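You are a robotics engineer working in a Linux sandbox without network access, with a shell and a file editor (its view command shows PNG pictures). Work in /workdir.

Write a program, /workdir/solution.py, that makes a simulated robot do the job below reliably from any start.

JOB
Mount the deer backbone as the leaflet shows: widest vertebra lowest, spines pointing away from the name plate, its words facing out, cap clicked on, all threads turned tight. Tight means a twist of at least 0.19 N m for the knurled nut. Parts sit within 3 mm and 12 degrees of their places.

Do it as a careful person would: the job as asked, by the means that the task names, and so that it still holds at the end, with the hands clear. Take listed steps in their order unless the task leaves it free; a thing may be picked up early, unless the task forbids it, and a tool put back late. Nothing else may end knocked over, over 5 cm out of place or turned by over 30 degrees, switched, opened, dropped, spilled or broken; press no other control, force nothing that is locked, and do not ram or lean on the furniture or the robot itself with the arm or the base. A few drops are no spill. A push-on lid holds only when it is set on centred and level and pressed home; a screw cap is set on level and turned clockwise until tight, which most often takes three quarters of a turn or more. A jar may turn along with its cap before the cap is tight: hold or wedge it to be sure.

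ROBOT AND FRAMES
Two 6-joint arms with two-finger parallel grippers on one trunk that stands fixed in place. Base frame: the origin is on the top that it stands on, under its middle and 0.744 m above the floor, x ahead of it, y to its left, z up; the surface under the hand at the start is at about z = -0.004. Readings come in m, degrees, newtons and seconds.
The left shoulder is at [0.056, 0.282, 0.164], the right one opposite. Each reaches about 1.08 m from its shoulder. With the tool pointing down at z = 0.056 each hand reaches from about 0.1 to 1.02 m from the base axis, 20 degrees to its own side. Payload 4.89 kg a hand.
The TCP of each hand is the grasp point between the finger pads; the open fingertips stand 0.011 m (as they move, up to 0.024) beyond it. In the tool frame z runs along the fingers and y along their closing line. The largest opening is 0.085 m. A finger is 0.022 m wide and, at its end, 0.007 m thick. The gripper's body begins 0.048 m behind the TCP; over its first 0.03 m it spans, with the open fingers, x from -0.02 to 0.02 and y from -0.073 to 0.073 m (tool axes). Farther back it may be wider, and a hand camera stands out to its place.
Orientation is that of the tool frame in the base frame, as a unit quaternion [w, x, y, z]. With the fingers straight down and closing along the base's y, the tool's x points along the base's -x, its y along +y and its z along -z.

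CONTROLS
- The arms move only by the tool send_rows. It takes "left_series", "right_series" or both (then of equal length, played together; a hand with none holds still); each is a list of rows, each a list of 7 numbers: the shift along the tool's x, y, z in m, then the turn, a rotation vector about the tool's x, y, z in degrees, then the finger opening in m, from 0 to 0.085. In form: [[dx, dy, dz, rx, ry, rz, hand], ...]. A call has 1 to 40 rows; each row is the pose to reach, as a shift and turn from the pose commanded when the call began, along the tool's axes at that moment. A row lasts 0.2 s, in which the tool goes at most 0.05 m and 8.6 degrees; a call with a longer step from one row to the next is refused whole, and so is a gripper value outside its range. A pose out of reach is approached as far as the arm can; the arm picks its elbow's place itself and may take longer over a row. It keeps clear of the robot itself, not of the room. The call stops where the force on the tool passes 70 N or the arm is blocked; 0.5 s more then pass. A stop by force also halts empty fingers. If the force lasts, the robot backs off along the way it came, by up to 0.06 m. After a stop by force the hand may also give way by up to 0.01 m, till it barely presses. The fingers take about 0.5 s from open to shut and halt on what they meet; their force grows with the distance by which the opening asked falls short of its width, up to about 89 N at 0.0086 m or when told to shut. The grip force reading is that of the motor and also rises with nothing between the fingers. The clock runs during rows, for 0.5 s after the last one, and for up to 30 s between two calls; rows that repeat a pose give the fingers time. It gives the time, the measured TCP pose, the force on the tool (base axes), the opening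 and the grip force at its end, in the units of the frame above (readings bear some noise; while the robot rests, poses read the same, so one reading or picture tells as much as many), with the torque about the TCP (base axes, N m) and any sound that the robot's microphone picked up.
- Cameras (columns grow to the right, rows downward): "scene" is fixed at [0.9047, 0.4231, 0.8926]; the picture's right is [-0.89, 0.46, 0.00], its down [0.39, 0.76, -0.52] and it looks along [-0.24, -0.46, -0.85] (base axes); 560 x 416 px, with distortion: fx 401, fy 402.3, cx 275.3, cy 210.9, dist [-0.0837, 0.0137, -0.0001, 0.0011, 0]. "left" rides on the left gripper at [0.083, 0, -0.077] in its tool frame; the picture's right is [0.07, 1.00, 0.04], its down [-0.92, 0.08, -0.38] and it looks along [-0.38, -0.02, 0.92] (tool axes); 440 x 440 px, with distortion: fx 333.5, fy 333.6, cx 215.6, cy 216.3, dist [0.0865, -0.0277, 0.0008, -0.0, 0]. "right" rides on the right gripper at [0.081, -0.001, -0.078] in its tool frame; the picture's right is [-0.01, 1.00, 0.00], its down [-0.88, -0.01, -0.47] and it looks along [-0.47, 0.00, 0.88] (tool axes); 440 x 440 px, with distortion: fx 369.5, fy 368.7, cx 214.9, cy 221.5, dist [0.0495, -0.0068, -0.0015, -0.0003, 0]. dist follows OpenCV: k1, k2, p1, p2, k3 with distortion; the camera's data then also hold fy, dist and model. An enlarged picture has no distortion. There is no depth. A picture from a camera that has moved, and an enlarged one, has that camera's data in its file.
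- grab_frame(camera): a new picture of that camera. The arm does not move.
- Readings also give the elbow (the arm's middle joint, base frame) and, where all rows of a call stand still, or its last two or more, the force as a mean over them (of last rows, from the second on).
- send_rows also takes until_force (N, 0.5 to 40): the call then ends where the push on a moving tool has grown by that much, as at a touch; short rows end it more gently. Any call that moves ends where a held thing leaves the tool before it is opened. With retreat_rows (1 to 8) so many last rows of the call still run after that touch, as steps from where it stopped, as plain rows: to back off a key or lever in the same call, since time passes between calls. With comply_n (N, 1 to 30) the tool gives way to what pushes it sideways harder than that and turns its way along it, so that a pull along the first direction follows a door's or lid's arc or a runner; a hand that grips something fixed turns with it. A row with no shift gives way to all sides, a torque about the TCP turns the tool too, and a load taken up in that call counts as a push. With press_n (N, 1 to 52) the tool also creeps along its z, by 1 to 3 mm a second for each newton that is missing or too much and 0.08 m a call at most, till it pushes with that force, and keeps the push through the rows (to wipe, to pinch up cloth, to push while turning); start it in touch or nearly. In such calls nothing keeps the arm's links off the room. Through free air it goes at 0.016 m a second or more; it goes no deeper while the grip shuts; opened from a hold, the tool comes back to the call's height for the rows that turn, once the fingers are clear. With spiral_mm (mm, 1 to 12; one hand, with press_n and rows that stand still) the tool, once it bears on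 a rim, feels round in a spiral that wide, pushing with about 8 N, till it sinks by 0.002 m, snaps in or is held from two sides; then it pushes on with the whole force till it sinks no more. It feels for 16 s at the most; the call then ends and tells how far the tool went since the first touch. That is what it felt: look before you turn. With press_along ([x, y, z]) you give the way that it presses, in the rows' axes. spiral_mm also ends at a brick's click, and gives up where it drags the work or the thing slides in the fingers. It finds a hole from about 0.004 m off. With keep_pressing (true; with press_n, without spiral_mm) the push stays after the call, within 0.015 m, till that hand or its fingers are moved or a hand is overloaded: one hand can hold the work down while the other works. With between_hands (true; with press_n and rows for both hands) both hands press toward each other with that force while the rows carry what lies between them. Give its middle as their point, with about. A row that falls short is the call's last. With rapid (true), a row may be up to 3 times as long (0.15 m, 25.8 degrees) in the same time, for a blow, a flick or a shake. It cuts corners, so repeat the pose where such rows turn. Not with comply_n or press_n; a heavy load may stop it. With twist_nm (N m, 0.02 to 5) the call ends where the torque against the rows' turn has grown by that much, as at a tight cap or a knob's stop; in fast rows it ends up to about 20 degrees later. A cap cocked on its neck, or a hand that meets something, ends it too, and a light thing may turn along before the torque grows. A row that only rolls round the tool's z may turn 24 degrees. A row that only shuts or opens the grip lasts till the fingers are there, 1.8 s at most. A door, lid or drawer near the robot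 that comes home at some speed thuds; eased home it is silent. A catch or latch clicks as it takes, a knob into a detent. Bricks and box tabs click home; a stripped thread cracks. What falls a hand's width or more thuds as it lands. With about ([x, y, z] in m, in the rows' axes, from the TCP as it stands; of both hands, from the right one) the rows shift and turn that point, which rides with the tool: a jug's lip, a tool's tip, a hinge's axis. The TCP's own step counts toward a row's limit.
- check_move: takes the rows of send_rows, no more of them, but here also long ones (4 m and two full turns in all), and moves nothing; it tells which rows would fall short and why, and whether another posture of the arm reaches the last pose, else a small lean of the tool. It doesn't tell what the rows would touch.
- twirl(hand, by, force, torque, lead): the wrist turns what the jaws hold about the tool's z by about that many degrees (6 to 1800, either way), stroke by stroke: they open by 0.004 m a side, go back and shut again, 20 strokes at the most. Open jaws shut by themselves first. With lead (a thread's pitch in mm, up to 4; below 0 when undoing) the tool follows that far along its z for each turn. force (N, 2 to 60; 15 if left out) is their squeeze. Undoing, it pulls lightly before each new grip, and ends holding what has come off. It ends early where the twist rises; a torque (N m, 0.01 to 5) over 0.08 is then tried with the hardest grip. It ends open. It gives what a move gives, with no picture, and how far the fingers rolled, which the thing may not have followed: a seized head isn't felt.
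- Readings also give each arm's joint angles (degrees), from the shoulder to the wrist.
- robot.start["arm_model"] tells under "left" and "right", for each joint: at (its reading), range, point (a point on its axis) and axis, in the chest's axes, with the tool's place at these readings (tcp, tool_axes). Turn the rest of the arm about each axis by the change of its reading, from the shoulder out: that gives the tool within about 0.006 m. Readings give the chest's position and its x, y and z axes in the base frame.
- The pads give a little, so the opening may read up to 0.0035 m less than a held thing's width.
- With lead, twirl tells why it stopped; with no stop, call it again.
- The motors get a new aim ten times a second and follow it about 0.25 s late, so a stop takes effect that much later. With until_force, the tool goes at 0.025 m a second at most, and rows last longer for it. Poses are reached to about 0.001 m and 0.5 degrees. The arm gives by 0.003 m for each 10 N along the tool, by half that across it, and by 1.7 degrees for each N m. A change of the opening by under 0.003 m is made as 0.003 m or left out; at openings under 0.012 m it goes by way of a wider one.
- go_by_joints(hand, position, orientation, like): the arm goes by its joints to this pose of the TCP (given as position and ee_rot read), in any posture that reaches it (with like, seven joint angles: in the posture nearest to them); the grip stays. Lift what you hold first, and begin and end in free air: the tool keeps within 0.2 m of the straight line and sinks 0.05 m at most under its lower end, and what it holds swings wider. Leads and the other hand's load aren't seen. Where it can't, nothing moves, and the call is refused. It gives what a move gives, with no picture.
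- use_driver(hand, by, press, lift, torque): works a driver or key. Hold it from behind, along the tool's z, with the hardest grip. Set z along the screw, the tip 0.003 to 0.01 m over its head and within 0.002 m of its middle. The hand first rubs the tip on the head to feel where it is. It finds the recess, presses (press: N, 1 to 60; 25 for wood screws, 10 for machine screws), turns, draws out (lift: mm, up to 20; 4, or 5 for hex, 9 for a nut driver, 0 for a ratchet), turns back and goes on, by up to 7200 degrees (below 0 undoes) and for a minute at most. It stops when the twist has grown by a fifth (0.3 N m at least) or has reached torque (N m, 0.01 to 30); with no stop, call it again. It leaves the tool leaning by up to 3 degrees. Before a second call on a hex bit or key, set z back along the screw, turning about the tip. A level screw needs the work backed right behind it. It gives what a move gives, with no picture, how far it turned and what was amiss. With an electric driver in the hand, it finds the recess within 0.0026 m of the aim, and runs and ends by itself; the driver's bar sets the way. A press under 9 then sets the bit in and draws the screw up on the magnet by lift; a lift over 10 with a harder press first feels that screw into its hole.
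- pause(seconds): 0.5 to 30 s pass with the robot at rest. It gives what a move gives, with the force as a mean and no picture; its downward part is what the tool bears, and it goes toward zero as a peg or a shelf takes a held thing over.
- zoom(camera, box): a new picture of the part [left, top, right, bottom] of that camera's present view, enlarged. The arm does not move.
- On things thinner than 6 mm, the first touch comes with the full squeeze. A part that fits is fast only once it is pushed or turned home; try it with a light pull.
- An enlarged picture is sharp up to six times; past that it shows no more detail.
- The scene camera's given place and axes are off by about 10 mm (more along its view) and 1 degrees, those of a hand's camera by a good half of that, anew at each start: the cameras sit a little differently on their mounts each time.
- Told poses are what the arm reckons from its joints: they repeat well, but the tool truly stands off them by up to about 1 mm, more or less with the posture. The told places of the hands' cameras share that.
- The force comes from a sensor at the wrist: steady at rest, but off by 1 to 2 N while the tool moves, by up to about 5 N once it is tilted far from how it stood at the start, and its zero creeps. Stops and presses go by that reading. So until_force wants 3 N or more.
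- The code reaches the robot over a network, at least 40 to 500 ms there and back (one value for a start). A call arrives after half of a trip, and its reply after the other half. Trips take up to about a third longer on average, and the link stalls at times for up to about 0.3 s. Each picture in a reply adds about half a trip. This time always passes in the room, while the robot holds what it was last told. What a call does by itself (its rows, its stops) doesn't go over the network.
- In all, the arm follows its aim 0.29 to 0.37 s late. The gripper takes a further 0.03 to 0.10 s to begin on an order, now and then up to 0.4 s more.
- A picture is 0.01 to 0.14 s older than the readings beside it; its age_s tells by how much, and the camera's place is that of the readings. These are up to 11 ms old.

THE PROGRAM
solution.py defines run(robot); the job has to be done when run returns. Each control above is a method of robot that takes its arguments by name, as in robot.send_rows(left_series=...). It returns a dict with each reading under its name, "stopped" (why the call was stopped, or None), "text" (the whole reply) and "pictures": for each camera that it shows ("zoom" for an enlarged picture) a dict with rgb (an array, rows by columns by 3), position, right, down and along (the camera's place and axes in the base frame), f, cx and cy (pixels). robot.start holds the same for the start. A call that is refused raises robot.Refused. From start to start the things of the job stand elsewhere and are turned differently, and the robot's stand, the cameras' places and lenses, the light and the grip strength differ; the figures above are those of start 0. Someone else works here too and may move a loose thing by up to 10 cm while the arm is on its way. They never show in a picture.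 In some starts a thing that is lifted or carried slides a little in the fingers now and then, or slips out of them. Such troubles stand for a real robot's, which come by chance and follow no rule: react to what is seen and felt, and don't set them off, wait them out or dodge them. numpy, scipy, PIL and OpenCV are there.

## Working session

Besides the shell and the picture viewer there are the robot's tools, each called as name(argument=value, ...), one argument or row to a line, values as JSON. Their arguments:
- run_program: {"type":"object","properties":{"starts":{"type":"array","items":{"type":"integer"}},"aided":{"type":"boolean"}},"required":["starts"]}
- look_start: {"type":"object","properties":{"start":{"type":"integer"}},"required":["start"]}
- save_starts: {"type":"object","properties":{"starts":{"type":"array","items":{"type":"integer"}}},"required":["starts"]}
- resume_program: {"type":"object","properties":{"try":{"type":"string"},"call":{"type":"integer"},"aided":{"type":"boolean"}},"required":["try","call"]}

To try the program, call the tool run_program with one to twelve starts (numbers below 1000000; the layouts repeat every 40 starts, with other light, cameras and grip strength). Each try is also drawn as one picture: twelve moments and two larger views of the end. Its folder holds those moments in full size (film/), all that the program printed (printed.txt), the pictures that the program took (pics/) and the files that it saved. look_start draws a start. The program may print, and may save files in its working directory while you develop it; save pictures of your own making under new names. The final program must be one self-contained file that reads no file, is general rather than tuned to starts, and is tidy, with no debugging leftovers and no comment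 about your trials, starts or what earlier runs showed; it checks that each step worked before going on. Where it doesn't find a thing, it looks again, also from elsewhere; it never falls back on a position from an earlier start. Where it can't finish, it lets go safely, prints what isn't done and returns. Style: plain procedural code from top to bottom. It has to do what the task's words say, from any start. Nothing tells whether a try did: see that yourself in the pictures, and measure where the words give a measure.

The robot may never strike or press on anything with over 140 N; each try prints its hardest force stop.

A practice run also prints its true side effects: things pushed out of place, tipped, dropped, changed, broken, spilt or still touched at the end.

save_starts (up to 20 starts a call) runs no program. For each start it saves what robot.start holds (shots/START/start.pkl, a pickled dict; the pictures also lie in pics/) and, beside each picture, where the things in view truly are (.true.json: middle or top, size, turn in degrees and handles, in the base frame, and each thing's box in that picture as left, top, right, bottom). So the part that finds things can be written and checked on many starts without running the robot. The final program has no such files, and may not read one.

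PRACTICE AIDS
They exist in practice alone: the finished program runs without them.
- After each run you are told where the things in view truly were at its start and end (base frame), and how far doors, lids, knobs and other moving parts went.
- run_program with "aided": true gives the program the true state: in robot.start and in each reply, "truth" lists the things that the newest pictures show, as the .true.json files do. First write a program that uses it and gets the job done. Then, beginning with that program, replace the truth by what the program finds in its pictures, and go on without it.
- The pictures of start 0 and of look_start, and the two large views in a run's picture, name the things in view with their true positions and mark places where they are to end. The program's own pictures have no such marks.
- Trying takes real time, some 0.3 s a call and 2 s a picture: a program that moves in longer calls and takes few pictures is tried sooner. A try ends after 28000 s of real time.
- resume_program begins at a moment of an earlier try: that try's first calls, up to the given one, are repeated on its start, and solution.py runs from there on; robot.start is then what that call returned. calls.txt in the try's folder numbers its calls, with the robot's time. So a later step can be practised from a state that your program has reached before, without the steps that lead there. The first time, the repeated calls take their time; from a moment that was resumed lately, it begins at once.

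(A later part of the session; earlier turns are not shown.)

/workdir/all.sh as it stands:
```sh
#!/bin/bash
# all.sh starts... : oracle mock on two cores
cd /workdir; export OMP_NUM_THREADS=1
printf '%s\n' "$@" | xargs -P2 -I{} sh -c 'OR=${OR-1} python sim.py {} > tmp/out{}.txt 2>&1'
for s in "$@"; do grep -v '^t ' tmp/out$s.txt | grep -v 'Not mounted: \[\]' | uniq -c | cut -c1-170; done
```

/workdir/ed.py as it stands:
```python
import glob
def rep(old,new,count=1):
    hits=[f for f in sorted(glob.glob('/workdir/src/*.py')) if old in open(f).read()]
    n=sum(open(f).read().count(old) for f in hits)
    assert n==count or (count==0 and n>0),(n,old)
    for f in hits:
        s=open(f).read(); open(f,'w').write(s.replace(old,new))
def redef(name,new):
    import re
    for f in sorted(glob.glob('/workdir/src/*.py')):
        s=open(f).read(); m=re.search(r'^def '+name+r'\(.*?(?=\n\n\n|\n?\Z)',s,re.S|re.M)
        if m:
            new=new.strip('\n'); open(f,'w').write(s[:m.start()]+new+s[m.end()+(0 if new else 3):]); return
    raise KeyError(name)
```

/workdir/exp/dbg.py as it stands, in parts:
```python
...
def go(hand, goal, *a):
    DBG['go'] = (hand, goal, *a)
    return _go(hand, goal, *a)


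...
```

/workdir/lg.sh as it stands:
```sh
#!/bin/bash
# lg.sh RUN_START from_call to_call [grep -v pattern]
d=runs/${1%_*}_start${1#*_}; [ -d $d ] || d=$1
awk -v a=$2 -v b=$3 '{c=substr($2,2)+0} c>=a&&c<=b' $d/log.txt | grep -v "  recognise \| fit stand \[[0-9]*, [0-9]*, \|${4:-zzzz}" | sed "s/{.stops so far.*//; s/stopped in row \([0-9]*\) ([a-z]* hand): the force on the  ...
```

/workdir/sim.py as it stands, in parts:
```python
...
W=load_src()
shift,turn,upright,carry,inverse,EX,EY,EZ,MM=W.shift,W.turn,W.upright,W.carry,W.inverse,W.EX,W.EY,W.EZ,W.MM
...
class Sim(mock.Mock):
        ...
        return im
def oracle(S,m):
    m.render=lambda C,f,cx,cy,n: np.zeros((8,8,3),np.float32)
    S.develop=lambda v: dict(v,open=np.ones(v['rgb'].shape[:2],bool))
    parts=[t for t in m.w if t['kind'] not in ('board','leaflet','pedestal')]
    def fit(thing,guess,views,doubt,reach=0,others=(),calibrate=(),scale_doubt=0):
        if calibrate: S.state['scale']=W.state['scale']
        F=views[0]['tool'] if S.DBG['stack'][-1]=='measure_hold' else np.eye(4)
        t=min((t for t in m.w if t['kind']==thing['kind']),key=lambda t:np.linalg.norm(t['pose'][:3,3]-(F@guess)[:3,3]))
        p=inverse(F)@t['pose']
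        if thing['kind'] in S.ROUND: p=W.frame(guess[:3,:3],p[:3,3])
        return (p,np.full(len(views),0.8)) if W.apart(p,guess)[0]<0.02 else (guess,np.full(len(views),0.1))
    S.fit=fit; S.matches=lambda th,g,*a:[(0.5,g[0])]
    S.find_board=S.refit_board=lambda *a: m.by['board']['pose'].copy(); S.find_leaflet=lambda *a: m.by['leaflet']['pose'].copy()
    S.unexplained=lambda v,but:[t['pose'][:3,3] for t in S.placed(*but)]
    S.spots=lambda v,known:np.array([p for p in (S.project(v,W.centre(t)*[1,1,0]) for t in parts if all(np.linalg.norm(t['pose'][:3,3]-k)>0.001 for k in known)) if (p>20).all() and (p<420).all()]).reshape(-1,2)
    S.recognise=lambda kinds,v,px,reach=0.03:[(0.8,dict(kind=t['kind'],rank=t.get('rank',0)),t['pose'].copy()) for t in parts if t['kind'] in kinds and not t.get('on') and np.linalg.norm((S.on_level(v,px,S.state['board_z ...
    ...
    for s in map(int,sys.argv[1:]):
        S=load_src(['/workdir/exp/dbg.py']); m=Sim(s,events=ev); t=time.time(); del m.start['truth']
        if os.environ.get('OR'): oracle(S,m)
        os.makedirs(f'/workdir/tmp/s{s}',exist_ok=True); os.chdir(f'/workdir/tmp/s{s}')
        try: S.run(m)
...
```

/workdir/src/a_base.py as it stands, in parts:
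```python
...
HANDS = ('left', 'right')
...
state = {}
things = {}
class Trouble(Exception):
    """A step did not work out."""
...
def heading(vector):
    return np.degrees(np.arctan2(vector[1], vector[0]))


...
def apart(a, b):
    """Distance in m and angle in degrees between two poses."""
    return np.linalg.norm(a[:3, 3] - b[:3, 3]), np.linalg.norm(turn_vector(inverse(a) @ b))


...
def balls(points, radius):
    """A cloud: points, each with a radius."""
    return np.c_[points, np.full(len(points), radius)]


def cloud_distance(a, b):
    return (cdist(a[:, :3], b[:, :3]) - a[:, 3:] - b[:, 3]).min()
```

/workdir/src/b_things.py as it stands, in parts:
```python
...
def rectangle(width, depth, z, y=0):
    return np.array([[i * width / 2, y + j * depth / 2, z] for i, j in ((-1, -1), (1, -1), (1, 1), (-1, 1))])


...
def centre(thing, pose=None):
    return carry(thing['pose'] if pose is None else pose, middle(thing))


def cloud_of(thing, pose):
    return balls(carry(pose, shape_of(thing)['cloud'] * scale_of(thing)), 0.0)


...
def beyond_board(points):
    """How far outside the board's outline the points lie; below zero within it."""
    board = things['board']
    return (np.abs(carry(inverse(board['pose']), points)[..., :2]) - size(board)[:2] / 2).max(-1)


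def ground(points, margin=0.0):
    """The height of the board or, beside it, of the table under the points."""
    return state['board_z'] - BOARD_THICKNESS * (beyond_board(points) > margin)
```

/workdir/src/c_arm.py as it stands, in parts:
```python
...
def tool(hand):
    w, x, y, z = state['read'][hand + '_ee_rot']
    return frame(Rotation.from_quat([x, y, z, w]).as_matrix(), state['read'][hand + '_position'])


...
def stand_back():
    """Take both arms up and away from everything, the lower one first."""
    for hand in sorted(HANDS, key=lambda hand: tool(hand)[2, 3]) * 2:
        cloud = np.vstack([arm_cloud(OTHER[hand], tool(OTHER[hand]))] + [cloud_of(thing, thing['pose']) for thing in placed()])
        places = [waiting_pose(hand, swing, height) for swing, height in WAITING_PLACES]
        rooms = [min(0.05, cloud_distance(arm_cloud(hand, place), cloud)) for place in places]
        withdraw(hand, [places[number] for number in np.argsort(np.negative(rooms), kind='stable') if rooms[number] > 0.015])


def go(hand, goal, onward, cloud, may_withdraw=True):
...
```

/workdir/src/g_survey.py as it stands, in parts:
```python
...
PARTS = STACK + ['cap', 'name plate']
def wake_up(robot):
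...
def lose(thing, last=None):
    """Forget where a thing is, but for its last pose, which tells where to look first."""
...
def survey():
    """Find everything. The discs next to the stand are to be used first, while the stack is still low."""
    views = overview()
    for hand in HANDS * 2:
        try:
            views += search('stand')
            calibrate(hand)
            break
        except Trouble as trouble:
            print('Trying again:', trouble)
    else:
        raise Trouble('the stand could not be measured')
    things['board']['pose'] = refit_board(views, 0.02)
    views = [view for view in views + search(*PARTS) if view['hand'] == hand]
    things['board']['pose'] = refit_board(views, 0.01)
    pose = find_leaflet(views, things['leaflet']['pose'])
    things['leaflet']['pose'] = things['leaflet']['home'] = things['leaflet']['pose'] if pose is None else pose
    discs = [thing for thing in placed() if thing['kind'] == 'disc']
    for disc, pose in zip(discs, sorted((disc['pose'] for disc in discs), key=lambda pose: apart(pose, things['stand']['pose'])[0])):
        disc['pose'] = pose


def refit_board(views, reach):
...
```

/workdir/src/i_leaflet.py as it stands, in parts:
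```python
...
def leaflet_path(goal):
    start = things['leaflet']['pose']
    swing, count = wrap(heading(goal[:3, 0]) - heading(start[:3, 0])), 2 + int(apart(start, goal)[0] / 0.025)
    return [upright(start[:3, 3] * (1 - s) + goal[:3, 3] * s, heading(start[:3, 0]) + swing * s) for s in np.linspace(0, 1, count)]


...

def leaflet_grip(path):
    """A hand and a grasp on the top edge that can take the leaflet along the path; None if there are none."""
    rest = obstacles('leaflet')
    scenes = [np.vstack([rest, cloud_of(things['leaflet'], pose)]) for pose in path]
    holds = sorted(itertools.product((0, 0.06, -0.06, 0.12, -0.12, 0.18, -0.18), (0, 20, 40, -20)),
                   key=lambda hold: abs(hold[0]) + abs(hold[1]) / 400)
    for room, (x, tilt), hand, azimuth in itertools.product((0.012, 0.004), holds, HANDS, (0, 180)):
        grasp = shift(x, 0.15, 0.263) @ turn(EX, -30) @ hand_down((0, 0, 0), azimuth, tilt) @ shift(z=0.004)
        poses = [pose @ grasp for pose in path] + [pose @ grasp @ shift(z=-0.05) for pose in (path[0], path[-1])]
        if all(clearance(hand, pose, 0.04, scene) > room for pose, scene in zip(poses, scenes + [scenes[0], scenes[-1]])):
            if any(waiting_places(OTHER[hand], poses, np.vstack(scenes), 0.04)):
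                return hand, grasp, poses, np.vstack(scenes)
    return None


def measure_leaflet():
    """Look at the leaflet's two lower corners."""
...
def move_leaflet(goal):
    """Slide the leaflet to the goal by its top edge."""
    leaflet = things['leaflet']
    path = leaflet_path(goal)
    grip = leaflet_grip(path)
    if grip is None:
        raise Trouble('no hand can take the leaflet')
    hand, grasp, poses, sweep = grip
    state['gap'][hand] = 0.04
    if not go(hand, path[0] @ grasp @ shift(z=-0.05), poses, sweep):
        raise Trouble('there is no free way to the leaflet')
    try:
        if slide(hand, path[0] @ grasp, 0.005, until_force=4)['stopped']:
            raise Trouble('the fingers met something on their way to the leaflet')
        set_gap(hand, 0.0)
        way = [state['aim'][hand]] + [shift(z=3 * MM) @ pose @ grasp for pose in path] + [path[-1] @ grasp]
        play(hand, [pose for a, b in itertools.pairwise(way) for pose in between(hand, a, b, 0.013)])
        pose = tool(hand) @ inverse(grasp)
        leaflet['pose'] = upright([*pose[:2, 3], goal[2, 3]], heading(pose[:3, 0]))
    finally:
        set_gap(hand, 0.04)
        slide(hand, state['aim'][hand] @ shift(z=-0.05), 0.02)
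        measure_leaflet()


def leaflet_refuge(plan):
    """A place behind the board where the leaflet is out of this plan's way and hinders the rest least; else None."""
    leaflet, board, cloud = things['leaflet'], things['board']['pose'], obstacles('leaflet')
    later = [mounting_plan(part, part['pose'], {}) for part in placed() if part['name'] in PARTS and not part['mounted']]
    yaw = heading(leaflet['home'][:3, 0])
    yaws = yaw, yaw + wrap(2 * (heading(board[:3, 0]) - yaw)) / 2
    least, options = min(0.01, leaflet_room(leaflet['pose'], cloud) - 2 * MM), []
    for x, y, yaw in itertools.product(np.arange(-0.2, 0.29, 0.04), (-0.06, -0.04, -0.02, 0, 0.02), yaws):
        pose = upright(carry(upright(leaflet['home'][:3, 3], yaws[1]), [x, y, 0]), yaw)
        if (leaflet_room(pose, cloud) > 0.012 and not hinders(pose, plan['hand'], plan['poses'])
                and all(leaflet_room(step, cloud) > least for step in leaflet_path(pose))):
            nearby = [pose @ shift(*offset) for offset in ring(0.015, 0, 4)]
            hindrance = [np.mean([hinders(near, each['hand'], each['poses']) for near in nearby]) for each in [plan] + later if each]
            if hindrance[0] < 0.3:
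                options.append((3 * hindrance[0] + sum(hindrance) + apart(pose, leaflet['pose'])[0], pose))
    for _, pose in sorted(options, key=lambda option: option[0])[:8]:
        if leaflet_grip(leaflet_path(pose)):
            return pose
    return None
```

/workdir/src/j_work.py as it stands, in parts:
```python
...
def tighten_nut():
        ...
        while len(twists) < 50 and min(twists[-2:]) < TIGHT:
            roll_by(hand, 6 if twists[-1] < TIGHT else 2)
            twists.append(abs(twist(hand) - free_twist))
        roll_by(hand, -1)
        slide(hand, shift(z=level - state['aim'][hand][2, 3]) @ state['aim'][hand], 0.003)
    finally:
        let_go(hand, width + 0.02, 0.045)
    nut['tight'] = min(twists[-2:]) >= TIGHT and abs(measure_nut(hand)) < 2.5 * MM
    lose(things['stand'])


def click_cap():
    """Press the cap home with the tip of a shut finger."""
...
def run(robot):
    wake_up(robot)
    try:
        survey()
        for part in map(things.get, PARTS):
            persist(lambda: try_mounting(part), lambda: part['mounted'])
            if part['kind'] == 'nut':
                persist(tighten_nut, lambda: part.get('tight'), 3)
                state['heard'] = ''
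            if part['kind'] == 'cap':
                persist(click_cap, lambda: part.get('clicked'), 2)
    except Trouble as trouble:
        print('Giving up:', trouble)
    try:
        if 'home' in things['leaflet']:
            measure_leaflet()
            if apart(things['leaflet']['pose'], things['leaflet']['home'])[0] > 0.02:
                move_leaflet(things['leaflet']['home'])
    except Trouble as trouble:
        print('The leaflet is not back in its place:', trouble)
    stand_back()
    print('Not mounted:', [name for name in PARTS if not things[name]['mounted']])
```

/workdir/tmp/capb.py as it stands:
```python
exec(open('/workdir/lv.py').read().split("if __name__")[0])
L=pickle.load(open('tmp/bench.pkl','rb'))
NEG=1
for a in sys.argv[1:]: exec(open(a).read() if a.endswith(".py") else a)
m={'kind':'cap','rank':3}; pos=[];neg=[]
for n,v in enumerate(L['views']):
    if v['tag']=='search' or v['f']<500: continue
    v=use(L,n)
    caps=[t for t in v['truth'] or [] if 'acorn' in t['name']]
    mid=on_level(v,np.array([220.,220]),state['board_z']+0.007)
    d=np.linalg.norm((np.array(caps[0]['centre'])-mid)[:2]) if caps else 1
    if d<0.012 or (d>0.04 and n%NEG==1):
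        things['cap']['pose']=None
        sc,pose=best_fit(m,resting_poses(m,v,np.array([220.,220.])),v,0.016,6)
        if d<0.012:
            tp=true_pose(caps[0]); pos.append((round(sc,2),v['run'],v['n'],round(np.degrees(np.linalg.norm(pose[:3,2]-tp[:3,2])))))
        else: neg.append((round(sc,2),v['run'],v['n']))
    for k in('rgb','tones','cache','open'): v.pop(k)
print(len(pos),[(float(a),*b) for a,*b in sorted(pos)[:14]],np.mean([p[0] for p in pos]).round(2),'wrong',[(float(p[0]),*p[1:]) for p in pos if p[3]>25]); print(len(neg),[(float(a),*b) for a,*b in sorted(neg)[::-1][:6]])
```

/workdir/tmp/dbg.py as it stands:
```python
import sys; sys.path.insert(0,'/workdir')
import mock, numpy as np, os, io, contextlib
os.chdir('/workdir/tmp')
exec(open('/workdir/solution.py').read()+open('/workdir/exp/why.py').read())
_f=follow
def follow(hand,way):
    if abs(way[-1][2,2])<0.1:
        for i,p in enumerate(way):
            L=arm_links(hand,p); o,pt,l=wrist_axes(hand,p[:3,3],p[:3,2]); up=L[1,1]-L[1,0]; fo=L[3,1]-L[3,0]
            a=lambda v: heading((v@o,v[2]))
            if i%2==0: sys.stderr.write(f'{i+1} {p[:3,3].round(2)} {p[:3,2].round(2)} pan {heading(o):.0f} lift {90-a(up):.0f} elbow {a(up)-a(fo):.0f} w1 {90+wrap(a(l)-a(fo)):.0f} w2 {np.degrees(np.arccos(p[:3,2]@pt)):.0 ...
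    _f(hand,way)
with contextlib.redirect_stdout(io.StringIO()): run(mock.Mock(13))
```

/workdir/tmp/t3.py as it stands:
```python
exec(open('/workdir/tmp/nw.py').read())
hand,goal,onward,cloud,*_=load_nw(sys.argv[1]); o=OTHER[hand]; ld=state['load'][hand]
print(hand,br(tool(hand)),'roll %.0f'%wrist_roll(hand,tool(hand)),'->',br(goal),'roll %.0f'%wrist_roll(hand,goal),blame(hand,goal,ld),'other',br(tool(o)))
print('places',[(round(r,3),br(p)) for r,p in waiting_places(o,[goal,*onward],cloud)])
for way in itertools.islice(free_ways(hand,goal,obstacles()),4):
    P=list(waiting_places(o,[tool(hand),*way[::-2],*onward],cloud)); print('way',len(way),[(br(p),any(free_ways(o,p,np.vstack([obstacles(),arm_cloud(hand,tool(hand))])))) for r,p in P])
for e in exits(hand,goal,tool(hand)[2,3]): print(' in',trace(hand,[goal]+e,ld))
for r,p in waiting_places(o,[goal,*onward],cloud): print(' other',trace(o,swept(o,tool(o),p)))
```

```bash
cd /workdir && export OMP_NUM_THREADS=1 && python - <<'E'
from ed import *
rep('''def leaflet_grip(path):
    """A hand and a grasp on the top edge that can take the leaflet along the path; None if there are none."""''','''def leaflet_grips(path):
    """Ways to take the leaflet along the path by its top edge: hand, grasp, the tool's poses and the room taken."""''')
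rep("                return hand, grasp, poses, np.vstack(scenes)\n    return None\n","                yield hand, grasp, poses, np.vstack(scenes)\n")
rep('''    grip = leaflet_grip(path)
    if grip is None:
        raise Trouble('no hand can take the leaflet')
    hand, grasp, poses, sweep = grip
    state['gap'][hand] = 0.04
    if not go(hand, path[0] @ grasp @ shift(z=-0.05), poses, sweep):
        raise Trouble('there is no free way to the leaflet')
''','''    for hand, grasp, poses, sweep in leaflet_grips(path):
        state['gap'][hand] = 0.04
        if go(hand, path[0] @ grasp @ shift(z=-0.05), poses, sweep):
            break
    else:
        raise Trouble('there is no free way to the leaflet')
''')
rep("if leaflet_grip(leaflet_path(pose)):","if any(leaflet_grips(leaflet_path(pose))):")
redef('run','''
def put_leaflet_back():
    leaflet = things['leaflet']
    measure_leaflet()
    if apart(leaflet['pose'], leaflet['home'])[0] > 0.02:
        move_leaflet(leaflet['home'])
    leaflet['back'] = apart(leaflet['pose'], leaflet['home'])[0] <= 0.02


def run(robot):
    wake_up(robot)
    nut, cap, leaflet = things['nut'], things['cap'], things['leaflet']
    if persist(survey, leaflet, 'home', 1):
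        for part in map(things.get, PARTS):
            if not persist(functools.partial(try_mounting, part), part, 'mounted', 9):
                break
            if part is nut and not persist(tighten_nut, nut, 'tight', 3):
                break
            if part is cap:
                persist(click_cap, cap, 'clicked', 3)
        persist(put_leaflet_back, leaflet, 'back', 3)
    persist(stand_back, state, 'clear', 2)
    undone = [f'the {name} is not mounted' for name in PARTS if not things[name]['mounted']]
    undone += [words for done, words in ((nut.get('tight'), 'the nut is not tight'), (cap.get('clicked'), 'the cap has not clicked'),
                                         (leaflet.get('back'), 'the leaflet was not seen back in its place')) if not done]
    print('Not done: ' + '; '.join(undone) if undone else 'The backbone is mounted.')
''')
redef('persist','''
def persist(step, record, key, tries):
    """Repeat a step till it has noted under this key that it worked. Tells whether it did."""
    for _ in range(tries):
        try:
            step()
        except Trouble as trouble:
            print('Trouble:', trouble)
        if record.get(key):
            return True
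    return False
''')
rep("persist(survey, leaflet, 'home', 1)","persist(survey, state, 'surveyed', 1)")
rep('''        disc['pose'] = pose
''','''        disc['pose'] = pose
    state['surveyed'] = True
''')
rep('''if rooms[number] > 0.015])
''','''if rooms[number] > 0.015])
    state['clear'] = all(tool(hand)[2, 3] > state['board_z'] + 0.35 for hand in HANDS)
''')
rep('''    lose(things['stand'])


def click_cap''','''    state['heard'] = ''
    lose(things['stand'])


def click_cap''')
E
cat mock.py | head -40; python - <<'E'
exec(open('/workdir/dev.py').read())
import sim
for s in list(range(17))+[18,19]:
    m=sim.Sim(s); B=m.by['board']['pose']; I=inverse(B)
    f=lambda t:'%d,%d'%tuple((I@t['pose'])[:2,3]*1000)
    y=lambda t:'/%d'%heading((I@t['pose'])[:3,0])
    print(s,'B %d,%d/%d'%(*(B[:2,3]*1000),heading(B[:3,0])),'L',f(m.by['leaflet'])+y(m.by['leaflet']),'S',f(m.by['stand'])+y(m.by['stand']),'N',f(m.by['nut']),'C',f(m.by['cap']),'P',f(m.by['plate'])+y(m.by['plate']),'D',np.mean([(I@t['pose'])[:2,3]*1000 for t in m.w if t['kind']=='disc'],0).round())
E
```

```text
import pickle, json, sys, runpy, time
import numpy as np
from scipy.spatial.transform import Rotation as Rot
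def load_truth(s):
    T=json.load(open(f'/workdir/shots/{s}/pics/000_scene.true.json'))['things']
    return T
class Mock:
    class Refused(Exception): pass
    def __init__(self, s):
        self.start = pickle.load(open(f'/workdir/shots/{s}/start.pkl','rb')); self.truth = load_truth(s); self.start['truth'] = self.truth
        self.T = {}; self.gap = {}; self.mount = {}; self.t = 0; self.n = 0; self.pics = 0; self.mock = True
        for h in ('left','right'):
            q = self.start[h+'_ee_rot']; T = np.eye(4); T[:3,:3] = Rot.from_quat(q[1:]+q[:1]).as_matrix(); T[:3,3] = self.start[h+'_position']
            self.T[h] = T; self.gap[h] = 0.085
            p = self.start['pictures'][h]; C = np.eye(4); C[:3,:] = np.c_[p['right'],p['down'],p['along'],p['position']]
            self.mount[h] = np.linalg.inv(T) @ C
    def reply(self):
        r = dict(t=self.t, stopped=None, text='')
        for h in self.T:
            q = Rot.from_matrix(self.T[h][:3,:3]).as_quat().round(3)
            r.update({h+'_position': list(self.T[h][:3,3].round(4)), h+'_ee_rot': [q[3],*q[:3]], h+'_wrist_force':[0,0,0], h+'_ft_torque':[0,0,0], h+'_finger_gap': self.gap[h], h+'_grip_force':0})
        return r
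    def send_rows(self, left_series=None, right_series=None, **kw):
        self.n += 1
        for h, rows in (('left',left_series),('right',right_series)):
            if rows is None: continue
            if not 1 <= len(rows) <= 40: raise self.Refused('rows')
            prev = np.eye(4)
            for r in rows:
                D = np.eye(4); D[:3,3] = r[:3]; D[:3,:3] = Rot.from_rotvec(r[3:6], degrees=True).as_matrix()
                d = np.linalg.inv(prev) @ D; rv = Rot.from_matrix(d[:3,:3]).as_rotvec(degrees=True)
                lim = 24 if np.linalg.norm(rv[:2]) < 0.01 and np.linalg.norm(d[:2,3]) < 1e-4 else 8.6
                if np.linalg.norm(d[:3,3]) > 0.05 or np.linalg.norm(rv) > lim or not 0 <= r[6] <= 0.085: raise self.Refused(f'step {d[:3,3]} {rv} {r[6]}')
                prev = D
            self.T[h] = self.T[h] @ prev; self.gap[h] = r[6]; n = len(rows)
        self.t += 0.2*n + 0.75
        return self.reply()
    def zoom(self, camera, box=None):
        self.pics += 1
        p = dict(self.start['pictures'][camera])
0 B 530,-71/103 L -17,223/1 S 21,32/90 N 218,65 C 386,4 P 127,-120/-177 D [272. -82.]
1 B 415,-21/123 L -38,218/0 S -1,98/-50 N 363,-163 C 376,-48 P 141,-122/173 D [271. -82.]
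2 B 495,-73/82 L 21,221/-5 S 118,6/-117 N 209,2 C 386,-50 P 131,-125/-171 D [268. -82.]
3 B 496,-16/89 L -43,214/3 S -3,-32/-125 N 424,-151 C 307,37 P 131,-94/166 D [270. -83.]
4 B 479,-56/92 L 21,217/2 S -13,10/10 N 188,39 C 388,-41 P 124,-106/-179 D [270. -79.]
5 B 481,-113/78 L 75,205/-4 S 88,-33/-169 N 208,39 C 431,-61 P 117,-103/-179 D [261. -77.]
6 B 401,-61/129 L 24,203/4 S -17,19/157 N 147,80 C 371,-19 P 124,-109/179 D [275. -80.]
7 B 491,-198/87 L 84,211/-5 S 23,107/-8 N 67,-136 C 334,28 P 140,-127/-165 D [272. -81.]
8 B 467,-58/122 L -63,227/-6 S 212,86/-62 N 346,-166 C 343,37 P 106,-79/-170 D [257. -78.]
9 B 529,35/96 L -50,212/-7 S 61,85/141 N 117,-162 C 399,-31 P 108,-93/-167 D [273. -81.]
10 B 527,-119/98 L 72,222/3 S -3,-38/-85 N 133,98 C 303,-80 P 122,-125/-169 D [270. -81.]
11 B 546,-75/88 L -20,204/0 S 28,-1/6 N 124,34 C 387,1 P 129,-121/-172 D [258. -75.]
12 B 416,-52/139 L -32,202/-4 S 22,28/5 N 150,26 C 414,22 P 110,-105/179 D [256. -81.]
13 B 509,-92/93 L 96,224/0 S 182,70/-146 N -49,-101 C 430,-43 P 127,-123/178 D [271. -81.]
14 B 407,-17/130 L 6,237/0 S 87,114/154 N 30,-16 C 274,21 P 123,-122/-164 D [252. -74.]
15 B 526,-98/88 L 51,236/9 S 46,94/-8 N 253,15 C 391,-13 P 127,-90/-176 D [268. -80.]
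16 B 424,-23/126 L -20,205/0 S 160,102/-37 N 323,-141 C 379,-9 P 109,-97/-178 D [274. -80.]
18 B 535,-199/83 L 43,231/0 S 34,80/1 N 290,-161 C 274,53 P 143,-97/175 D [280. -84.]
19 B 498,-73/95 L -19,182/0 S -11,-11/-13 N -173,116 C 368,-46 P 114,-125/-165 D [243. -79.]
```

```bash
cd /workdir && export OMP_NUM_THREADS=1 && python - <<'E'
s=open('sim.py').read()
s=s.replace("def oracle(S,m):",'''def mixed(n,events=()):
    rng=np.random.default_rng(n); K=list(range(17))+[18,19]; a,b,c=rng.choice(K,3)
    B,C=Sim(b),Sim(c); m=Sim(a,events=events); F=m.by['board']['pose']; z=W.state['board_z']
    w=[m.by['board'],m.by['leaflet']]
    def moved(src,kinds):
        out=[]
        for t in src.w:
            if t['kind'] in kinds: out.append(dict(t,pose=F@inverse(src.by['board']['pose'])@t['pose']))
        return out
    def cl(t): c=W.cloud_of(t,t['pose']); return c[c[:,2]<z+0.04]
    feet=np.vstack([W.balls(np.array([0.056,y,0])+W.rectangle(0.13,0.13,0),0.022) for y in(-.282,.282)])
    def free(t,g): return W.cloud_distance(cl(t),np.vstack([cl(o) for o in w[1:]]+[feet]))>g
    w+=moved(B,('disc','pedestal','plate','holder'))
    st=m.by['stand']
    while True:
        st['pose']=F@upright([rng.uniform(-.03,.21),rng.uniform(-.04,.115),0],rng.uniform(0,360))
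        if free(st,0.012): break
    w.append(st)
    for t in moved(B,('cap',))+moved(C,('nut','bone')):
        p0=t['pose'].copy(); c0=W.centre(t)
        for k in range(999):
            t['pose']=shift(*rng.normal(0,0.002*k,2))@shift(*c0)@turn(EZ,rng.uniform(0,360))@shift(*-c0)@p0
            P=W.cloud_of(t,t['pose'])[:,:3]; t['pose']=shift(z=W.ground(W.centre(t))-P[:,2].min())@t['pose']
            if free(t,0.015) and not 0<W.beyond_board(W.centre(t))<0.015 and W.beyond_board(W.centre(t))<(0.04 if t['kind']!='bone' else 0): break
        w.append(t)
    m.w=w; m.by={t['kind']:t for t in w}; print('  MIX',a,b,c,'stand',(st['pose'][:2,3]*1000).round(),round(W.heading((inverse(F)@st['pose'])[:3,0]))); return m
def oracle(S,m):''').replace("m=Sim(s,events=ev);","m=(Sim if s<100 else mixed)(s,events=ev);")
s=s.replace("os.chdir(f'/workdir/tmp/s{s}')","os.chdir(f'/workdir/tmp/s{s}'); os.system('rm -f noway*')")
open('sim.py','w').write(s)
E
./all.sh 0 100; OR= ./all.sh 3 101
```

```text
      1   SIM leaflet at [0.06 0.03]
      1   SIM leaflet at [0.   0.05]
      1 The backbone is mounted.
      1 START 0 sim time 795 calls 331 pics 188 cpu 37.5 on 14 leaflet [0.   0.05]
      1 Traceback (most recent call last):
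      1   File "/workdir/sim.py", line 204, in <module>
      1     S=load_src(['/workdir/exp/dbg.py']); m=(Sim if s<100 else mixed)(s,events=ev); t=time.time(); del m.start['truth']
      1                                            ~~~~~~~~~~~~~~~~~~~~~~~~~^^^^^^^^^^^^^
      1   File "/workdir/sim.py", line 180, in mixed
      1     P=W.cloud_of(t,t['pose'])[:,:3]; t['pose']=shift(z=W.ground(W.centre(t))-P[:,2].min())@t['pose']
      1                                                        ~~~~~~~~^^^^^^^^^^^^^
      1   File "/workdir/src/b_things.py", line 187, in ground
      1     return state['board_z'] - BOARD_THICKNESS * (beyond_board(points) > margin)
      1                                                  ~~~~~~~~~~~~^^^^^^^^
      1   File "/workdir/src/b_things.py", line 181, in beyond_board
      1     board = things['board']
      1             ~~~~~~^^^^^^^^^
      1 KeyError: 'board'
      1   SIM leaflet at [0.06 3.54]
      1   SIM mounted bone 0 [ -0.1  -0.2 184.8] [-0.1 -0.   0.1] t 166
      1   SIM mounted disc  [ -0.2   0.1 186.4] [  0.    0.  105.8] t 203
      1   SIM mounted bone 1 [  0.2  -0.  184.9] [-0.  0.  0.] t 242
      1   SIM mounted disc  [ -0.2  -0.  186.4] [ -0.   -0.  109.9] t 276
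      1   SIM mounted bone 2 [ -0.1  -0.1 185.1] [ 0. -0. -0.] t 313
      1   SIM mounted disc  [ -0.2  -0.1 186.4] [ -0.    0.  -91.7] t 347
      1   SIM mounted bone 3 [ -0.1  -0.  185.2] [-0. -0. -0.] t 382
      1   SIM mounted disc  [ -0.2   0.  186.4] [  0.  -0. 101.] t 416
      1   SIM mounted bone 4 [ -0.1  -0.  185.2] [-0.  -0.   0.1] t 452
      1   SIM mounted disc  [ -0.2   0.1 195. ] [ 0.   0.  71.7] t 487
      1   SIM mounted bone 5 [ -0.2   0.1 196.5] [0. 0. 0.] t 517
      1   SIM mounted nut  [ -0.2  -0.  227.9] [  -0.     0.  -137.5] t 548
      1   SIM mounted cap  [  0.2  -0.1 242.9] [   0.3   -0.2 -100. ] t 705
      1   SIM mounted plate  [  0.  -42.   21.4] [ 0.1 -0.   0. ] t 754
      1   SIM leaflet at [0.   0.03]
      1 The backbone is mounted.
      1 START 3 sim time 800 calls 331 pics 195 cpu 118.7 on 14 leaflet [0.   0.03]
      1 Traceback (most recent call last):
      1   File "/workdir/sim.py", line 204, in <module>
      1     S=load_src(['/workdir/exp/dbg.py']); m=(Sim if s<100 else mixed)(s,events=ev); t=time.time(); del m.start['truth']
      1                                            ~~~~~~~~~~~~~~~~~~~~~~~~~^^^^^^^^^^^^^
      1   File "/workdir/sim.py", line 180, in mixed
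      1     P=W.cloud_of(t,t['pose'])[:,:3]; t['pose']=shift(z=W.ground(W.centre(t))-P[:,2].min())@t['pose']
      1                                                        ~~~~~~~~^^^^^^^^^^^^^
      1   File "/workdir/src/b_things.py", line 187, in ground
      1     return state['board_z'] - BOARD_THICKNESS * (beyond_board(points) > margin)
      1                                                  ~~~~~~~~~~~~^^^^^^^^
      1   File "/workdir/src/b_things.py", line 181, in beyond_board
      1     board = things['board']
      1             ~~~~~~^^^^^^^^^
      1 KeyError: 'board'
```

```bash
cd /workdir && export OMP_NUM_THREADS=1 && sed -i "s/^    w=\[m.by\['board'\],m.by\['leaflet'\]\]/    w=[m.by['board'],m.by['leaflet']]; W.things['board']=w[0]/" sim.py && ./all.sh 100 101 && ./build.sh dbg
(nohup ./all.sh $(seq 102 159) > tmp/mix.txt 2>&1 &)
```

```text
      1   MIX 14 15 2 stand [271.  15.] -32
      1   SIM released bone from 0.0
      9 Trouble: no hand can take the cap where it lies
      1 Not done: the cap is not mounted; the name plate is not mounted; the cap has not clicked
      1 START 100 sim time 710 calls 290 pics 191 cpu 58.1 on 12 leaflet [0. 0.]
      1   MIX 5 18 13 stand [462.  52.] 106
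      1   SIM released plate from -0.0
      1 The backbone is mounted.
      1 START 101 sim time 799 calls 328 pics 191 cpu 35.1 on 14 leaflet [0. 0.]
2070 solution.py
```

run_program(
  starts=[41,5,6,8,9,50,11,52,14,15,18,19],
  aided=true,
)

```text
start 41: the simulator could not run this start; take another

start 5: the simulator could not run this start; take another

start 6: the simulator could not run this start; take another

start 8: the program ran to its end; ended at 1635 s after 653 calls; force stops 0; side effects: none; picture: runs/018_start8/film.png
truly, at the start (base frame, m): slate specimen stand middle [0.279, 0.072, 0.124], turned 60.0 degrees; loin vertebra middle [0.586, -0.303, 0.019], turned -47.0 degrees; cork disc middle [0.442, 0.172, 0.015], turned 101.0 degrees; loin vertebra middle [0.656, -0.122, 0.019], turned 17.0 degrees; cork disc middle [0.41, 0.224, 0.015], turned -59.0 degrees; loin vertebra middle [0.541, -0.141, 0.018], turned 10.0 degrees; cork disc middle [0.378, 0.275, 0.015], turned -26.0 degrees; loin vertebra middle [0.73, -0.306, 0.018], turned 130.0 degrees; cork disc middle [0.384, 0.139, 0.015], turned -45.0 degrees; loin vertebra middle [0.405, -0.143, 0.017], turned -34.0 degrees; cork disc middle [0.349, 0.188, 0.015], turned -59.0 degrees; loin vertebra middle [0.449, -0.261, 0.017], turned -78.0 degrees; name plate middle [0.476, 0.074, 0.02], turned -48.0 degrees; knurled nut middle [0.418, 0.322, 0.003], turned -97.0 degrees; acorn cap middle [0.24, 0.212, 0.012], turned 68.0 degrees; backbone project board middle [0.467, -0.056, 0.005], turned 123.0 degrees
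truly, at the end (base frame, m): slate specimen stand middle [0.28, 0.071, 0.124], turned 57.0 degrees; loin vertebra middle [0.269, 0.079, 0.049], turned 57.0 degrees; loin vertebra middle [0.268, 0.079, 0.081], turned 56.0 degrees; loin vertebra middle [0.268, 0.079, 0.113], turned 57.0 degrees; loin vertebra middle [0.268, 0.08, 0.144], turned 56.0 degrees; loin vertebra middle [0.267, 0.08, 0.174], turned 57.0 degrees; loin vertebra middle [0.267, 0.08, 0.203], turned 56.0 degrees; name plate middle [0.313, 0.05, 0.041], turned 57.0 degrees; knurled nut middle [0.28, 0.071, 0.221], turned 12.0 degrees; acorn cap middle [0.28, 0.071, 0.242], turned -4.0 degrees; backbone leaflet middle [0.226, -0.279, 0.13], turned 116.0 degrees
Trouble: there is no free way for the arm
Trouble: there is no room for the fingers round the cap
Trouble: there is no free way for the arm
Trouble: there is no free way for the arm
Trouble: the cap has moved
Trouble: the cap is not where it was
The backbone is mounted.
t 1634.5 calls 653 views 224 cpu 272

start 9: the program ran to its end; ended at 4387 s after 1555 calls; force stops 0; side effects: none; picture: runs/018_start9/film.png
truly, at the start (base frame, m): slate specimen stand middle [0.438, 0.088, 0.13], turned -122.0 degrees; loin vertebra middle [0.679, -0.147, 0.018], turned -176.0 degrees; cork disc middle [0.617, 0.27, 0.014], turned -82.0 degrees; loin vertebra middle [0.589, -0.314, 0.018], turned 21.0 degrees; cork disc middle [0.605, 0.331, 0.014], turned 95.0 degrees; loin vertebra middle [0.686, -0.348, 0.017], turned 101.0 degrees; cork disc middle [0.599, 0.394, 0.014], turned -78.0 degrees; loin vertebra middle [0.517, -0.087, 0.017], turned -61.0 degrees; cork disc middle [0.545, 0.263, 0.014], turned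 -100.0 degrees; loin vertebra middle [0.432, -0.244, 0.016], turned 8.0 degrees; cork disc middle [0.537, 0.322, 0.014], turned -91.0 degrees; loin vertebra middle [0.648, -0.008, 0.016], turned 45.0 degrees; name plate middle [0.611, 0.154, 0.019], turned -71.0 degrees; knurled nut middle [0.679, 0.17, 0.004], turned -71.0 degrees; acorn cap middle [0.515, 0.445, 0.011], turned 18.0 degrees
truly, at the end (base frame, m): slate specimen stand middle [0.438, 0.088, 0.13], turned -122.0 degrees; loin vertebra middle [0.451, 0.08, 0.05], turned -121.0 degrees; cork disc middle [0.617, 0.27, 0.014], turned -82.0 degrees; loin vertebra middle [0.451, 0.08, 0.085], turned -122.0 degrees; cork disc middle [0.605, 0.331, 0.014], turned 95.0 degrees; loin vertebra middle [0.686, -0.348, 0.017], turned 101.0 degrees; cork disc middle [0.599, 0.394, 0.014], turned -78.0 degrees; loin vertebra middle [0.517, -0.087, 0.017], turned -61.0 degrees; cork disc middle [0.439, 0.088, 0.067], turned -154.0 degrees; loin vertebra middle [0.432, -0.244, 0.016], turned 8.0 degrees; cork disc middle [0.438, 0.087, 0.225], turned -111.0 degrees; loin vertebra middle [0.648, -0.008, 0.016], turned 45.0 degrees; name plate middle [0.611, 0.154, 0.019], turned -71.0 degrees; knurled nut middle [0.679, 0.17, 0.004], turned -71.0 degrees; acorn cap middle [0.515, 0.445, 0.011], turned 18.0 degrees
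Trouble: the cork disc 2 is not seen in its place
Trouble: not found: cork disc 2
Trouble: not found: cork disc 2
Trouble: not found: cork disc 2
Trouble: not found: cork disc 2
Trouble: not found: cork disc 2
Trouble: not found: cork disc 2
Trouble: not found: cork disc 2
Trouble: not found: cork disc 2
Not done: the cork disc 2 is not mounted; the vertebra 3 is not mounted; the cork disc 3 is not mounted; the vertebra 4 is not mounted; the cork disc 4 is not mounted; the vertebra 5 is not mounted; the cork disc 5 is not mounted; the vertebra 6 is not mounted; the nut is not mounted; the cap is not mounted; the name plate is not mounted; the nut is not tight; the cap has not clicked
t 4387.1 calls 1555 views 1231 cpu 1714

start 50: the program ran to its end; ended at 1567 s after 686 calls; force stops 0; side effects: none; picture: runs/018_start50/film.png
truly, at the start (base frame, m): slate specimen stand middle [0.566, -0.116, 0.128], turned 13.0 degrees; loin vertebra middle [0.607, -0.497, 0.019], turned 12.0 degrees; cork disc middle [0.602, 0.11, 0.015], turned 90.0 degrees; loin vertebra middle [0.676, -0.281, 0.018], turned -157.0 degrees; cork disc middle [0.593, 0.177, 0.015], turned -81.0 degrees; loin vertebra middle [0.514, -0.271, 0.018], turned 109.0 degrees; cork disc middle [0.584, 0.24, 0.015], turned -100.0 degrees; loin vertebra middle [0.414, -0.293, 0.017], turned 19.0 degrees; cork disc middle [0.532, 0.105, 0.015], turned -51.0 degrees; loin vertebra middle [0.665, -0.386, 0.017], turned -71.0 degrees; cork disc middle [0.527, 0.167, 0.015], turned 105.0 degrees; loin vertebra middle [0.672, -0.196, 0.016], turned 175.0 degrees; name plate middle [0.633, 0.02, 0.02], turned -71.0 degrees; knurled nut middle [0.41, -0.002, 0.011], turned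 -132.0 degrees; acorn cap middle [0.553, 0.193, 0.011], turned 88.0 degrees; backbone project board middle [0.527, -0.119, 0.004], turned 98.0 degrees
truly, at the end (base frame, m): slate specimen stand middle [0.569, -0.114, 0.128], turned 11.0 degrees; loin vertebra middle [0.567, -0.1, 0.05], turned 11.0 degrees; cork disc middle [0.569, -0.114, 0.101], turned 75.0 degrees; loin vertebra middle [0.567, -0.1, 0.084], turned 9.0 degrees; cork disc middle [0.57, -0.114, 0.166], turned -102.0 degrees; loin vertebra middle [0.567, -0.1, 0.117], turned 11.0 degrees; cork disc middle [0.57, -0.114, 0.197], turned -130.0 degrees; loin vertebra middle [0.567, -0.099, 0.15], turned 11.0 degrees; cork disc middle [0.57, -0.114, 0.067], turned -98.0 degrees; loin vertebra middle [0.566, -0.098, 0.181], turned 11.0 degrees; cork disc middle [0.569, -0.115, 0.134], turned 77.0 degrees; loin vertebra middle [0.566, -0.098, 0.212], turned 11.0 degrees; name plate middle [0.577, -0.155, 0.042], turned 11.0 degrees; knurled nut middle [0.569, -0.114, 0.231], turned 75.0 degrees; acorn cap middle [0.569, -0.114, 0.253], turned -125.0 degrees
Trouble: stopped in row 5 (right hand): the held thing left the tool; the commanded pose is now the measured one
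Trouble: the nut did not come along
The backbone is mounted.
t 1566.5 calls 686 views 249 cpu 246

start 11: the program ran to its end; ended at 1401 s after 672 calls; force stops 0; side effects: none; picture: runs/018_start11/film.png
truly, at the start (base frame, m): slate specimen stand middle [0.548, -0.047, 0.123], turned 94.0 degrees; loin vertebra middle [0.521, -0.468, 0.014], turned 20.0 degrees; cork disc middle [0.653, 0.13, 0.014], turned -95.0 degrees; loin vertebra middle [0.435, -0.228, 0.018], turned 22.0 degrees; cork disc middle [0.654, 0.192, 0.014], turned -69.0 degrees; loin vertebra middle [0.536, -0.245, 0.017], turned -118.0 degrees; cork disc middle [0.657, 0.253, 0.014], turned -85.0 degrees; loin vertebra middle [0.642, -0.301, 0.017], turned 140.0 degrees; cork disc middle [0.589, 0.13, 0.014], turned -102.0 degrees; loin vertebra middle [0.476, -0.347, 0.016], turned -112.0 degrees; cork disc middle [0.595, 0.194, 0.014], turned 90.0 degrees; loin vertebra middle [0.676, -0.091, 0.016], turned -28.0 degrees; name plate middle [0.672, 0.05, 0.019], turned -84.0 degrees; knurled nut middle [0.516, 0.051, 0.011], turned 71.0 degrees; acorn cap middle [0.552, 0.306, 0.011], turned 136.0 degrees; backbone project board middle [0.546, -0.075, 0.004], turned 88.0 degrees
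truly, at the end (base frame, m): slate specimen stand middle [0.549, -0.046, 0.123], turned 14.0 degrees; loin vertebra middle [0.546, -0.033, 0.048], turned 10.0 degrees; cork disc middle [0.549, -0.046, 0.097], turned 158.0 degrees; loin vertebra middle [0.546, -0.033, 0.081], turned 11.0 degrees; cork disc middle [0.549, -0.046, 0.159], turned 177.0 degrees; loin vertebra middle [0.546, -0.032, 0.113], turned 10.0 degrees; cork disc middle [0.549, -0.046, 0.189], turned 159.0 degrees; loin vertebra middle [0.547, -0.031, 0.144], turned 8.0 degrees; cork disc middle [0.549, -0.047, 0.065], turned 169.0 degrees; loin vertebra middle [0.547, -0.031, 0.174], turned 5.0 degrees; cork disc middle [0.549, -0.046, 0.129], turned -20.0 degrees; loin vertebra middle [0.548, -0.03, 0.203], turned 3.0 degrees; name plate middle [0.558, -0.085, 0.041], turned 14.0 degrees; knurled nut middle [0.549, -0.046, 0.222], turned 53.0 degrees; acorn cap middle [0.549, -0.046, 0.243], turned 157.0 degrees
Trouble: the vertebra 5 is not where it was
The backbone is mounted.
t 1401.0 calls 672 views 209 cpu 205

start 52: the simulator could not run this start; take another

start 14: the program ran to its end; ended at 1340 s after 616 calls; force stops 0; side effects: none; picture: runs/018_start14/film.png
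truly, at the start (base frame, m): slate specimen stand middle [0.263, -0.025, 0.121], turned -75.0 degrees; loin vertebra middle [0.628, -0.128, 0.014], turned -170.0 degrees; cork disc middle [0.355, 0.202, 0.01], turned 114.0 degrees; loin vertebra middle [0.63, -0.272, 0.013], turned -59.0 degrees; cork disc middle [0.312, 0.249, 0.01], turned -64.0 degrees; loin vertebra middle [0.719, -0.167, 0.013], turned 37.0 degrees; cork disc middle [0.272, 0.297, 0.01], turned 135.0 degrees; loin vertebra middle [0.438, -0.205, 0.012], turned -82.0 degrees; cork disc middle [0.301, 0.157, 0.01], turned -67.0 degrees; loin vertebra middle [0.49, -0.325, 0.012], turned -75.0 degrees; cork disc middle [0.264, 0.206, 0.01], turned 116.0 degrees; loin vertebra middle [0.519, -0.021, 0.011], turned -77.0 degrees; name plate middle [0.421, 0.156, 0.015], turned -34.0 degrees; knurled nut middle [0.4, 0.016, 0.006], turned 113.0 degrees; acorn cap middle [0.217, 0.169, 0.006], turned -158.0 degrees; backbone project board middle [0.413, -0.027, -0.001], turned 131.0 degrees
truly, at the end (base frame, m): slate specimen stand middle [0.256, -0.022, 0.121], turned -75.0 degrees; loin vertebra middle [0.269, -0.018, 0.044], turned -75.0 degrees; cork disc middle [0.256, -0.021, 0.127], turned 83.0 degrees; loin vertebra middle [0.27, -0.018, 0.078], turned -75.0 degrees; loin vertebra middle [0.27, -0.018, 0.111], turned -75.0 degrees; cork disc middle [0.256, -0.021, 0.189], turned 121.0 degrees; loin vertebra middle [0.27, -0.018, 0.143], turned -74.0 degrees; cork disc middle [0.256, -0.022, 0.061], turned -86.0 degrees; loin vertebra middle [0.271, -0.017, 0.174], turned -74.0 degrees; cork disc middle [0.255, -0.022, 0.095], turned 78.0 degrees; loin vertebra middle [0.272, -0.018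, 0.203], turned -76.0 degrees; name plate middle [0.217, -0.032, 0.036], turned -75.0 degrees; knurled nut middle [0.256, -0.022, 0.222], turned 89.0 degrees; acorn cap middle [0.257, -0.022, 0.244], turned 111.0 degrees; backbone leaflet middle [0.147, -0.23, 0.123], turned 130.0 degrees; backbone project board middle [0.413, -0.028, -0.001], turned 131.0 degrees
Not done: the cap has not clicked
t 1340.0 calls 616 views 201 cpu 186

start 15: the program did not end by itself; ended at 70 s after 41 calls; force stops 0; side effects: none; picture: runs/018_start15/film.png
truly, at the start (base frame, m): slate specimen stand middle [0.433, -0.049, 0.131], turned 80.0 degrees; loin vertebra middle [0.515, -0.481, 0.022], turned 36.0 degrees; cork disc middle [0.639, 0.117, 0.018], turned 88.0 degrees; loin vertebra middle [0.657, -0.024, 0.021], turned 125.0 degrees; cork disc middle [0.642, 0.178, 0.018], turned 75.0 degrees; loin vertebra middle [0.658, -0.397, 0.021], turned 18.0 degrees; cork disc middle [0.644, 0.241, 0.018], turned 86.0 degrees; loin vertebra middle [0.489, -0.253, 0.02], turned 81.0 degrees; cork disc middle [0.572, 0.119, 0.018], turned 88.0 degrees; loin vertebra middle [0.636, -0.291, 0.02], turned -105.0 degrees; cork disc middle [0.575, 0.178, 0.018], turned 95.0 degrees; loin vertebra middle [0.598, -0.054, 0.019], turned -158.0 degrees; name plate middle [0.621, 0.026, 0.023], turned -88.0 degrees; knurled nut middle [0.519, 0.155, 0.014], turned -164.0 degrees; acorn cap middle [0.559, 0.298, 0.014], turned -45.0 degrees; backbone project board middle [0.527, -0.098, 0.007], turned 88.0 degrees
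truly, at the end (base frame, m): slate specimen stand middle [0.433, -0.049, 0.131], turned 80.0 degrees; loin vertebra middle [0.515, -0.481, 0.022], turned 36.0 degrees; cork disc middle [0.639, 0.117, 0.018], turned 88.0 degrees; loin vertebra middle [0.657, -0.024, 0.021], turned 125.0 degrees; cork disc middle [0.642, 0.178, 0.018], turned 75.0 degrees; loin vertebra middle [0.658, -0.397, 0.021], turned 18.0 degrees; cork disc middle [0.644, 0.241, 0.018], turned 86.0 degrees; loin vertebra middle [0.489, -0.253, 0.02], turned 81.0 degrees; cork disc middle [0.572, 0.119, 0.018], turned 88.0 degrees; loin vertebra middle [0.636, -0.291, 0.02], turned -105.0 degrees; cork disc middle [0.575, 0.178, 0.018], turned 95.0 degrees; loin vertebra middle [0.598, -0.054, 0.019], turned -158.0 degrees; name plate middle [0.621, 0.026, 0.023], turned -88.0 degrees; knurled nut middle [0.519, 0.155, 0.014], turned -164.0 degrees; acorn cap middle [0.559, 0.298, 0.014], turned -45.0 degrees

start 18: the simulator could not run this start; take another

start 19: the simulator could not run this start; take another
```

```bash
cd /workdir; free -m | head -2; ls runs/018_start15 runs/018_start41; tail -3 runs/018_start15/log.txt | cut -c1-200; cat runs/018_start15/printed.txt | tail -5; tail -2 runs/018_start15/calls.txt | cut -c1-200; for s in 41 5 6 52 18 19; do tail -1 runs/018_start$s/calls.txt | cut -c1-100; ls -la --time-style=full-iso runs/018_start$s | tail -n +4 | awk '{print $7,$9}' | cut -c1-8,19-40 | tr '\n' ' '; echo; done; cat tmp/mix.txt | grep -v "SIM\|is mounted\|Not done" | awk '/MIX/{m=$0;t="";next} /START/{if(t!="")print $3,m,t; next} {t=t" |"$0}' | sed 's/  */ /g' | cut -c1-260
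```

```text
               total        used        free      shared  buff/cache   available
Mem:            3984         549        2472          13        1202        3435
runs/018_start15:
calls.txt
film
film.png
log.txt
pics
printed.txt
solution.py

runs/018_start41:
log.txt
pics
printed.txt
solution.py
   58.3 c40        recognise [bone disc nut cap ..] view26 [220.3579, 217.5082]
   58.3 c40          = recognise [[0.4194 bone3 <592.2 -39.2 2.6 y-157.7 l0.0>] [0.3843 bone0 <593.0 -42.6 -2.8 y-157.2 l5.0>] [0.4082 bone1 <592.8 -41.7 -1.1 y-157.3 l4.0>] [0.4303 bone2 <592.6 -40.8
   58.3 c41        recognise [bone disc nut cap ..] view27 [173.9335, 218.8949]
40 67.5 s zoom
41 69.7 s zoom
22:10:19 .link 22:10:17 log.txt 22:10:19 pics 21:58:53 printed.txt 21:58:53 solution.py 
22:10:53 .link 22:16:59 log.txt 22:10:33 pics 21:57:29 printed.txt 21:57:28 solution.py 
22:00:00 .link 22:08:14 log.txt 22:00:00 pics 21:56:23 printed.txt 21:56:23 solution.py 
22:10:18 .link 22:10:18 log.txt 22:10:18 pics 21:56:22 printed.txt 21:56:22 solution.py 
22:10:18 .link 22:10:18 log.txt 22:10:18 pics 21:57:27 printed.txt 21:57:27 solution.py 
22:10:19 .link 22:10:19 log.txt 22:10:19 pics 21:57:29 printed.txt 21:57:29 solution.py tail: cannot open 'runs/018_start41/calls.txt' for reading: No such file or directory
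tail: cannot open 'runs/018_start5/calls.txt' for reading: No such file or directory
tail: cannot open 'runs/018_start6/calls.txt' for reading: No such file or directory
tail: cannot open 'runs/018_start52/calls.txt' for reading: No such file or directory
tail: cannot open 'runs/018_start18/calls.txt' for reading: No such file or directory
tail: cannot open 'runs/018_start19/calls.txt' for reading: No such file or directory
```

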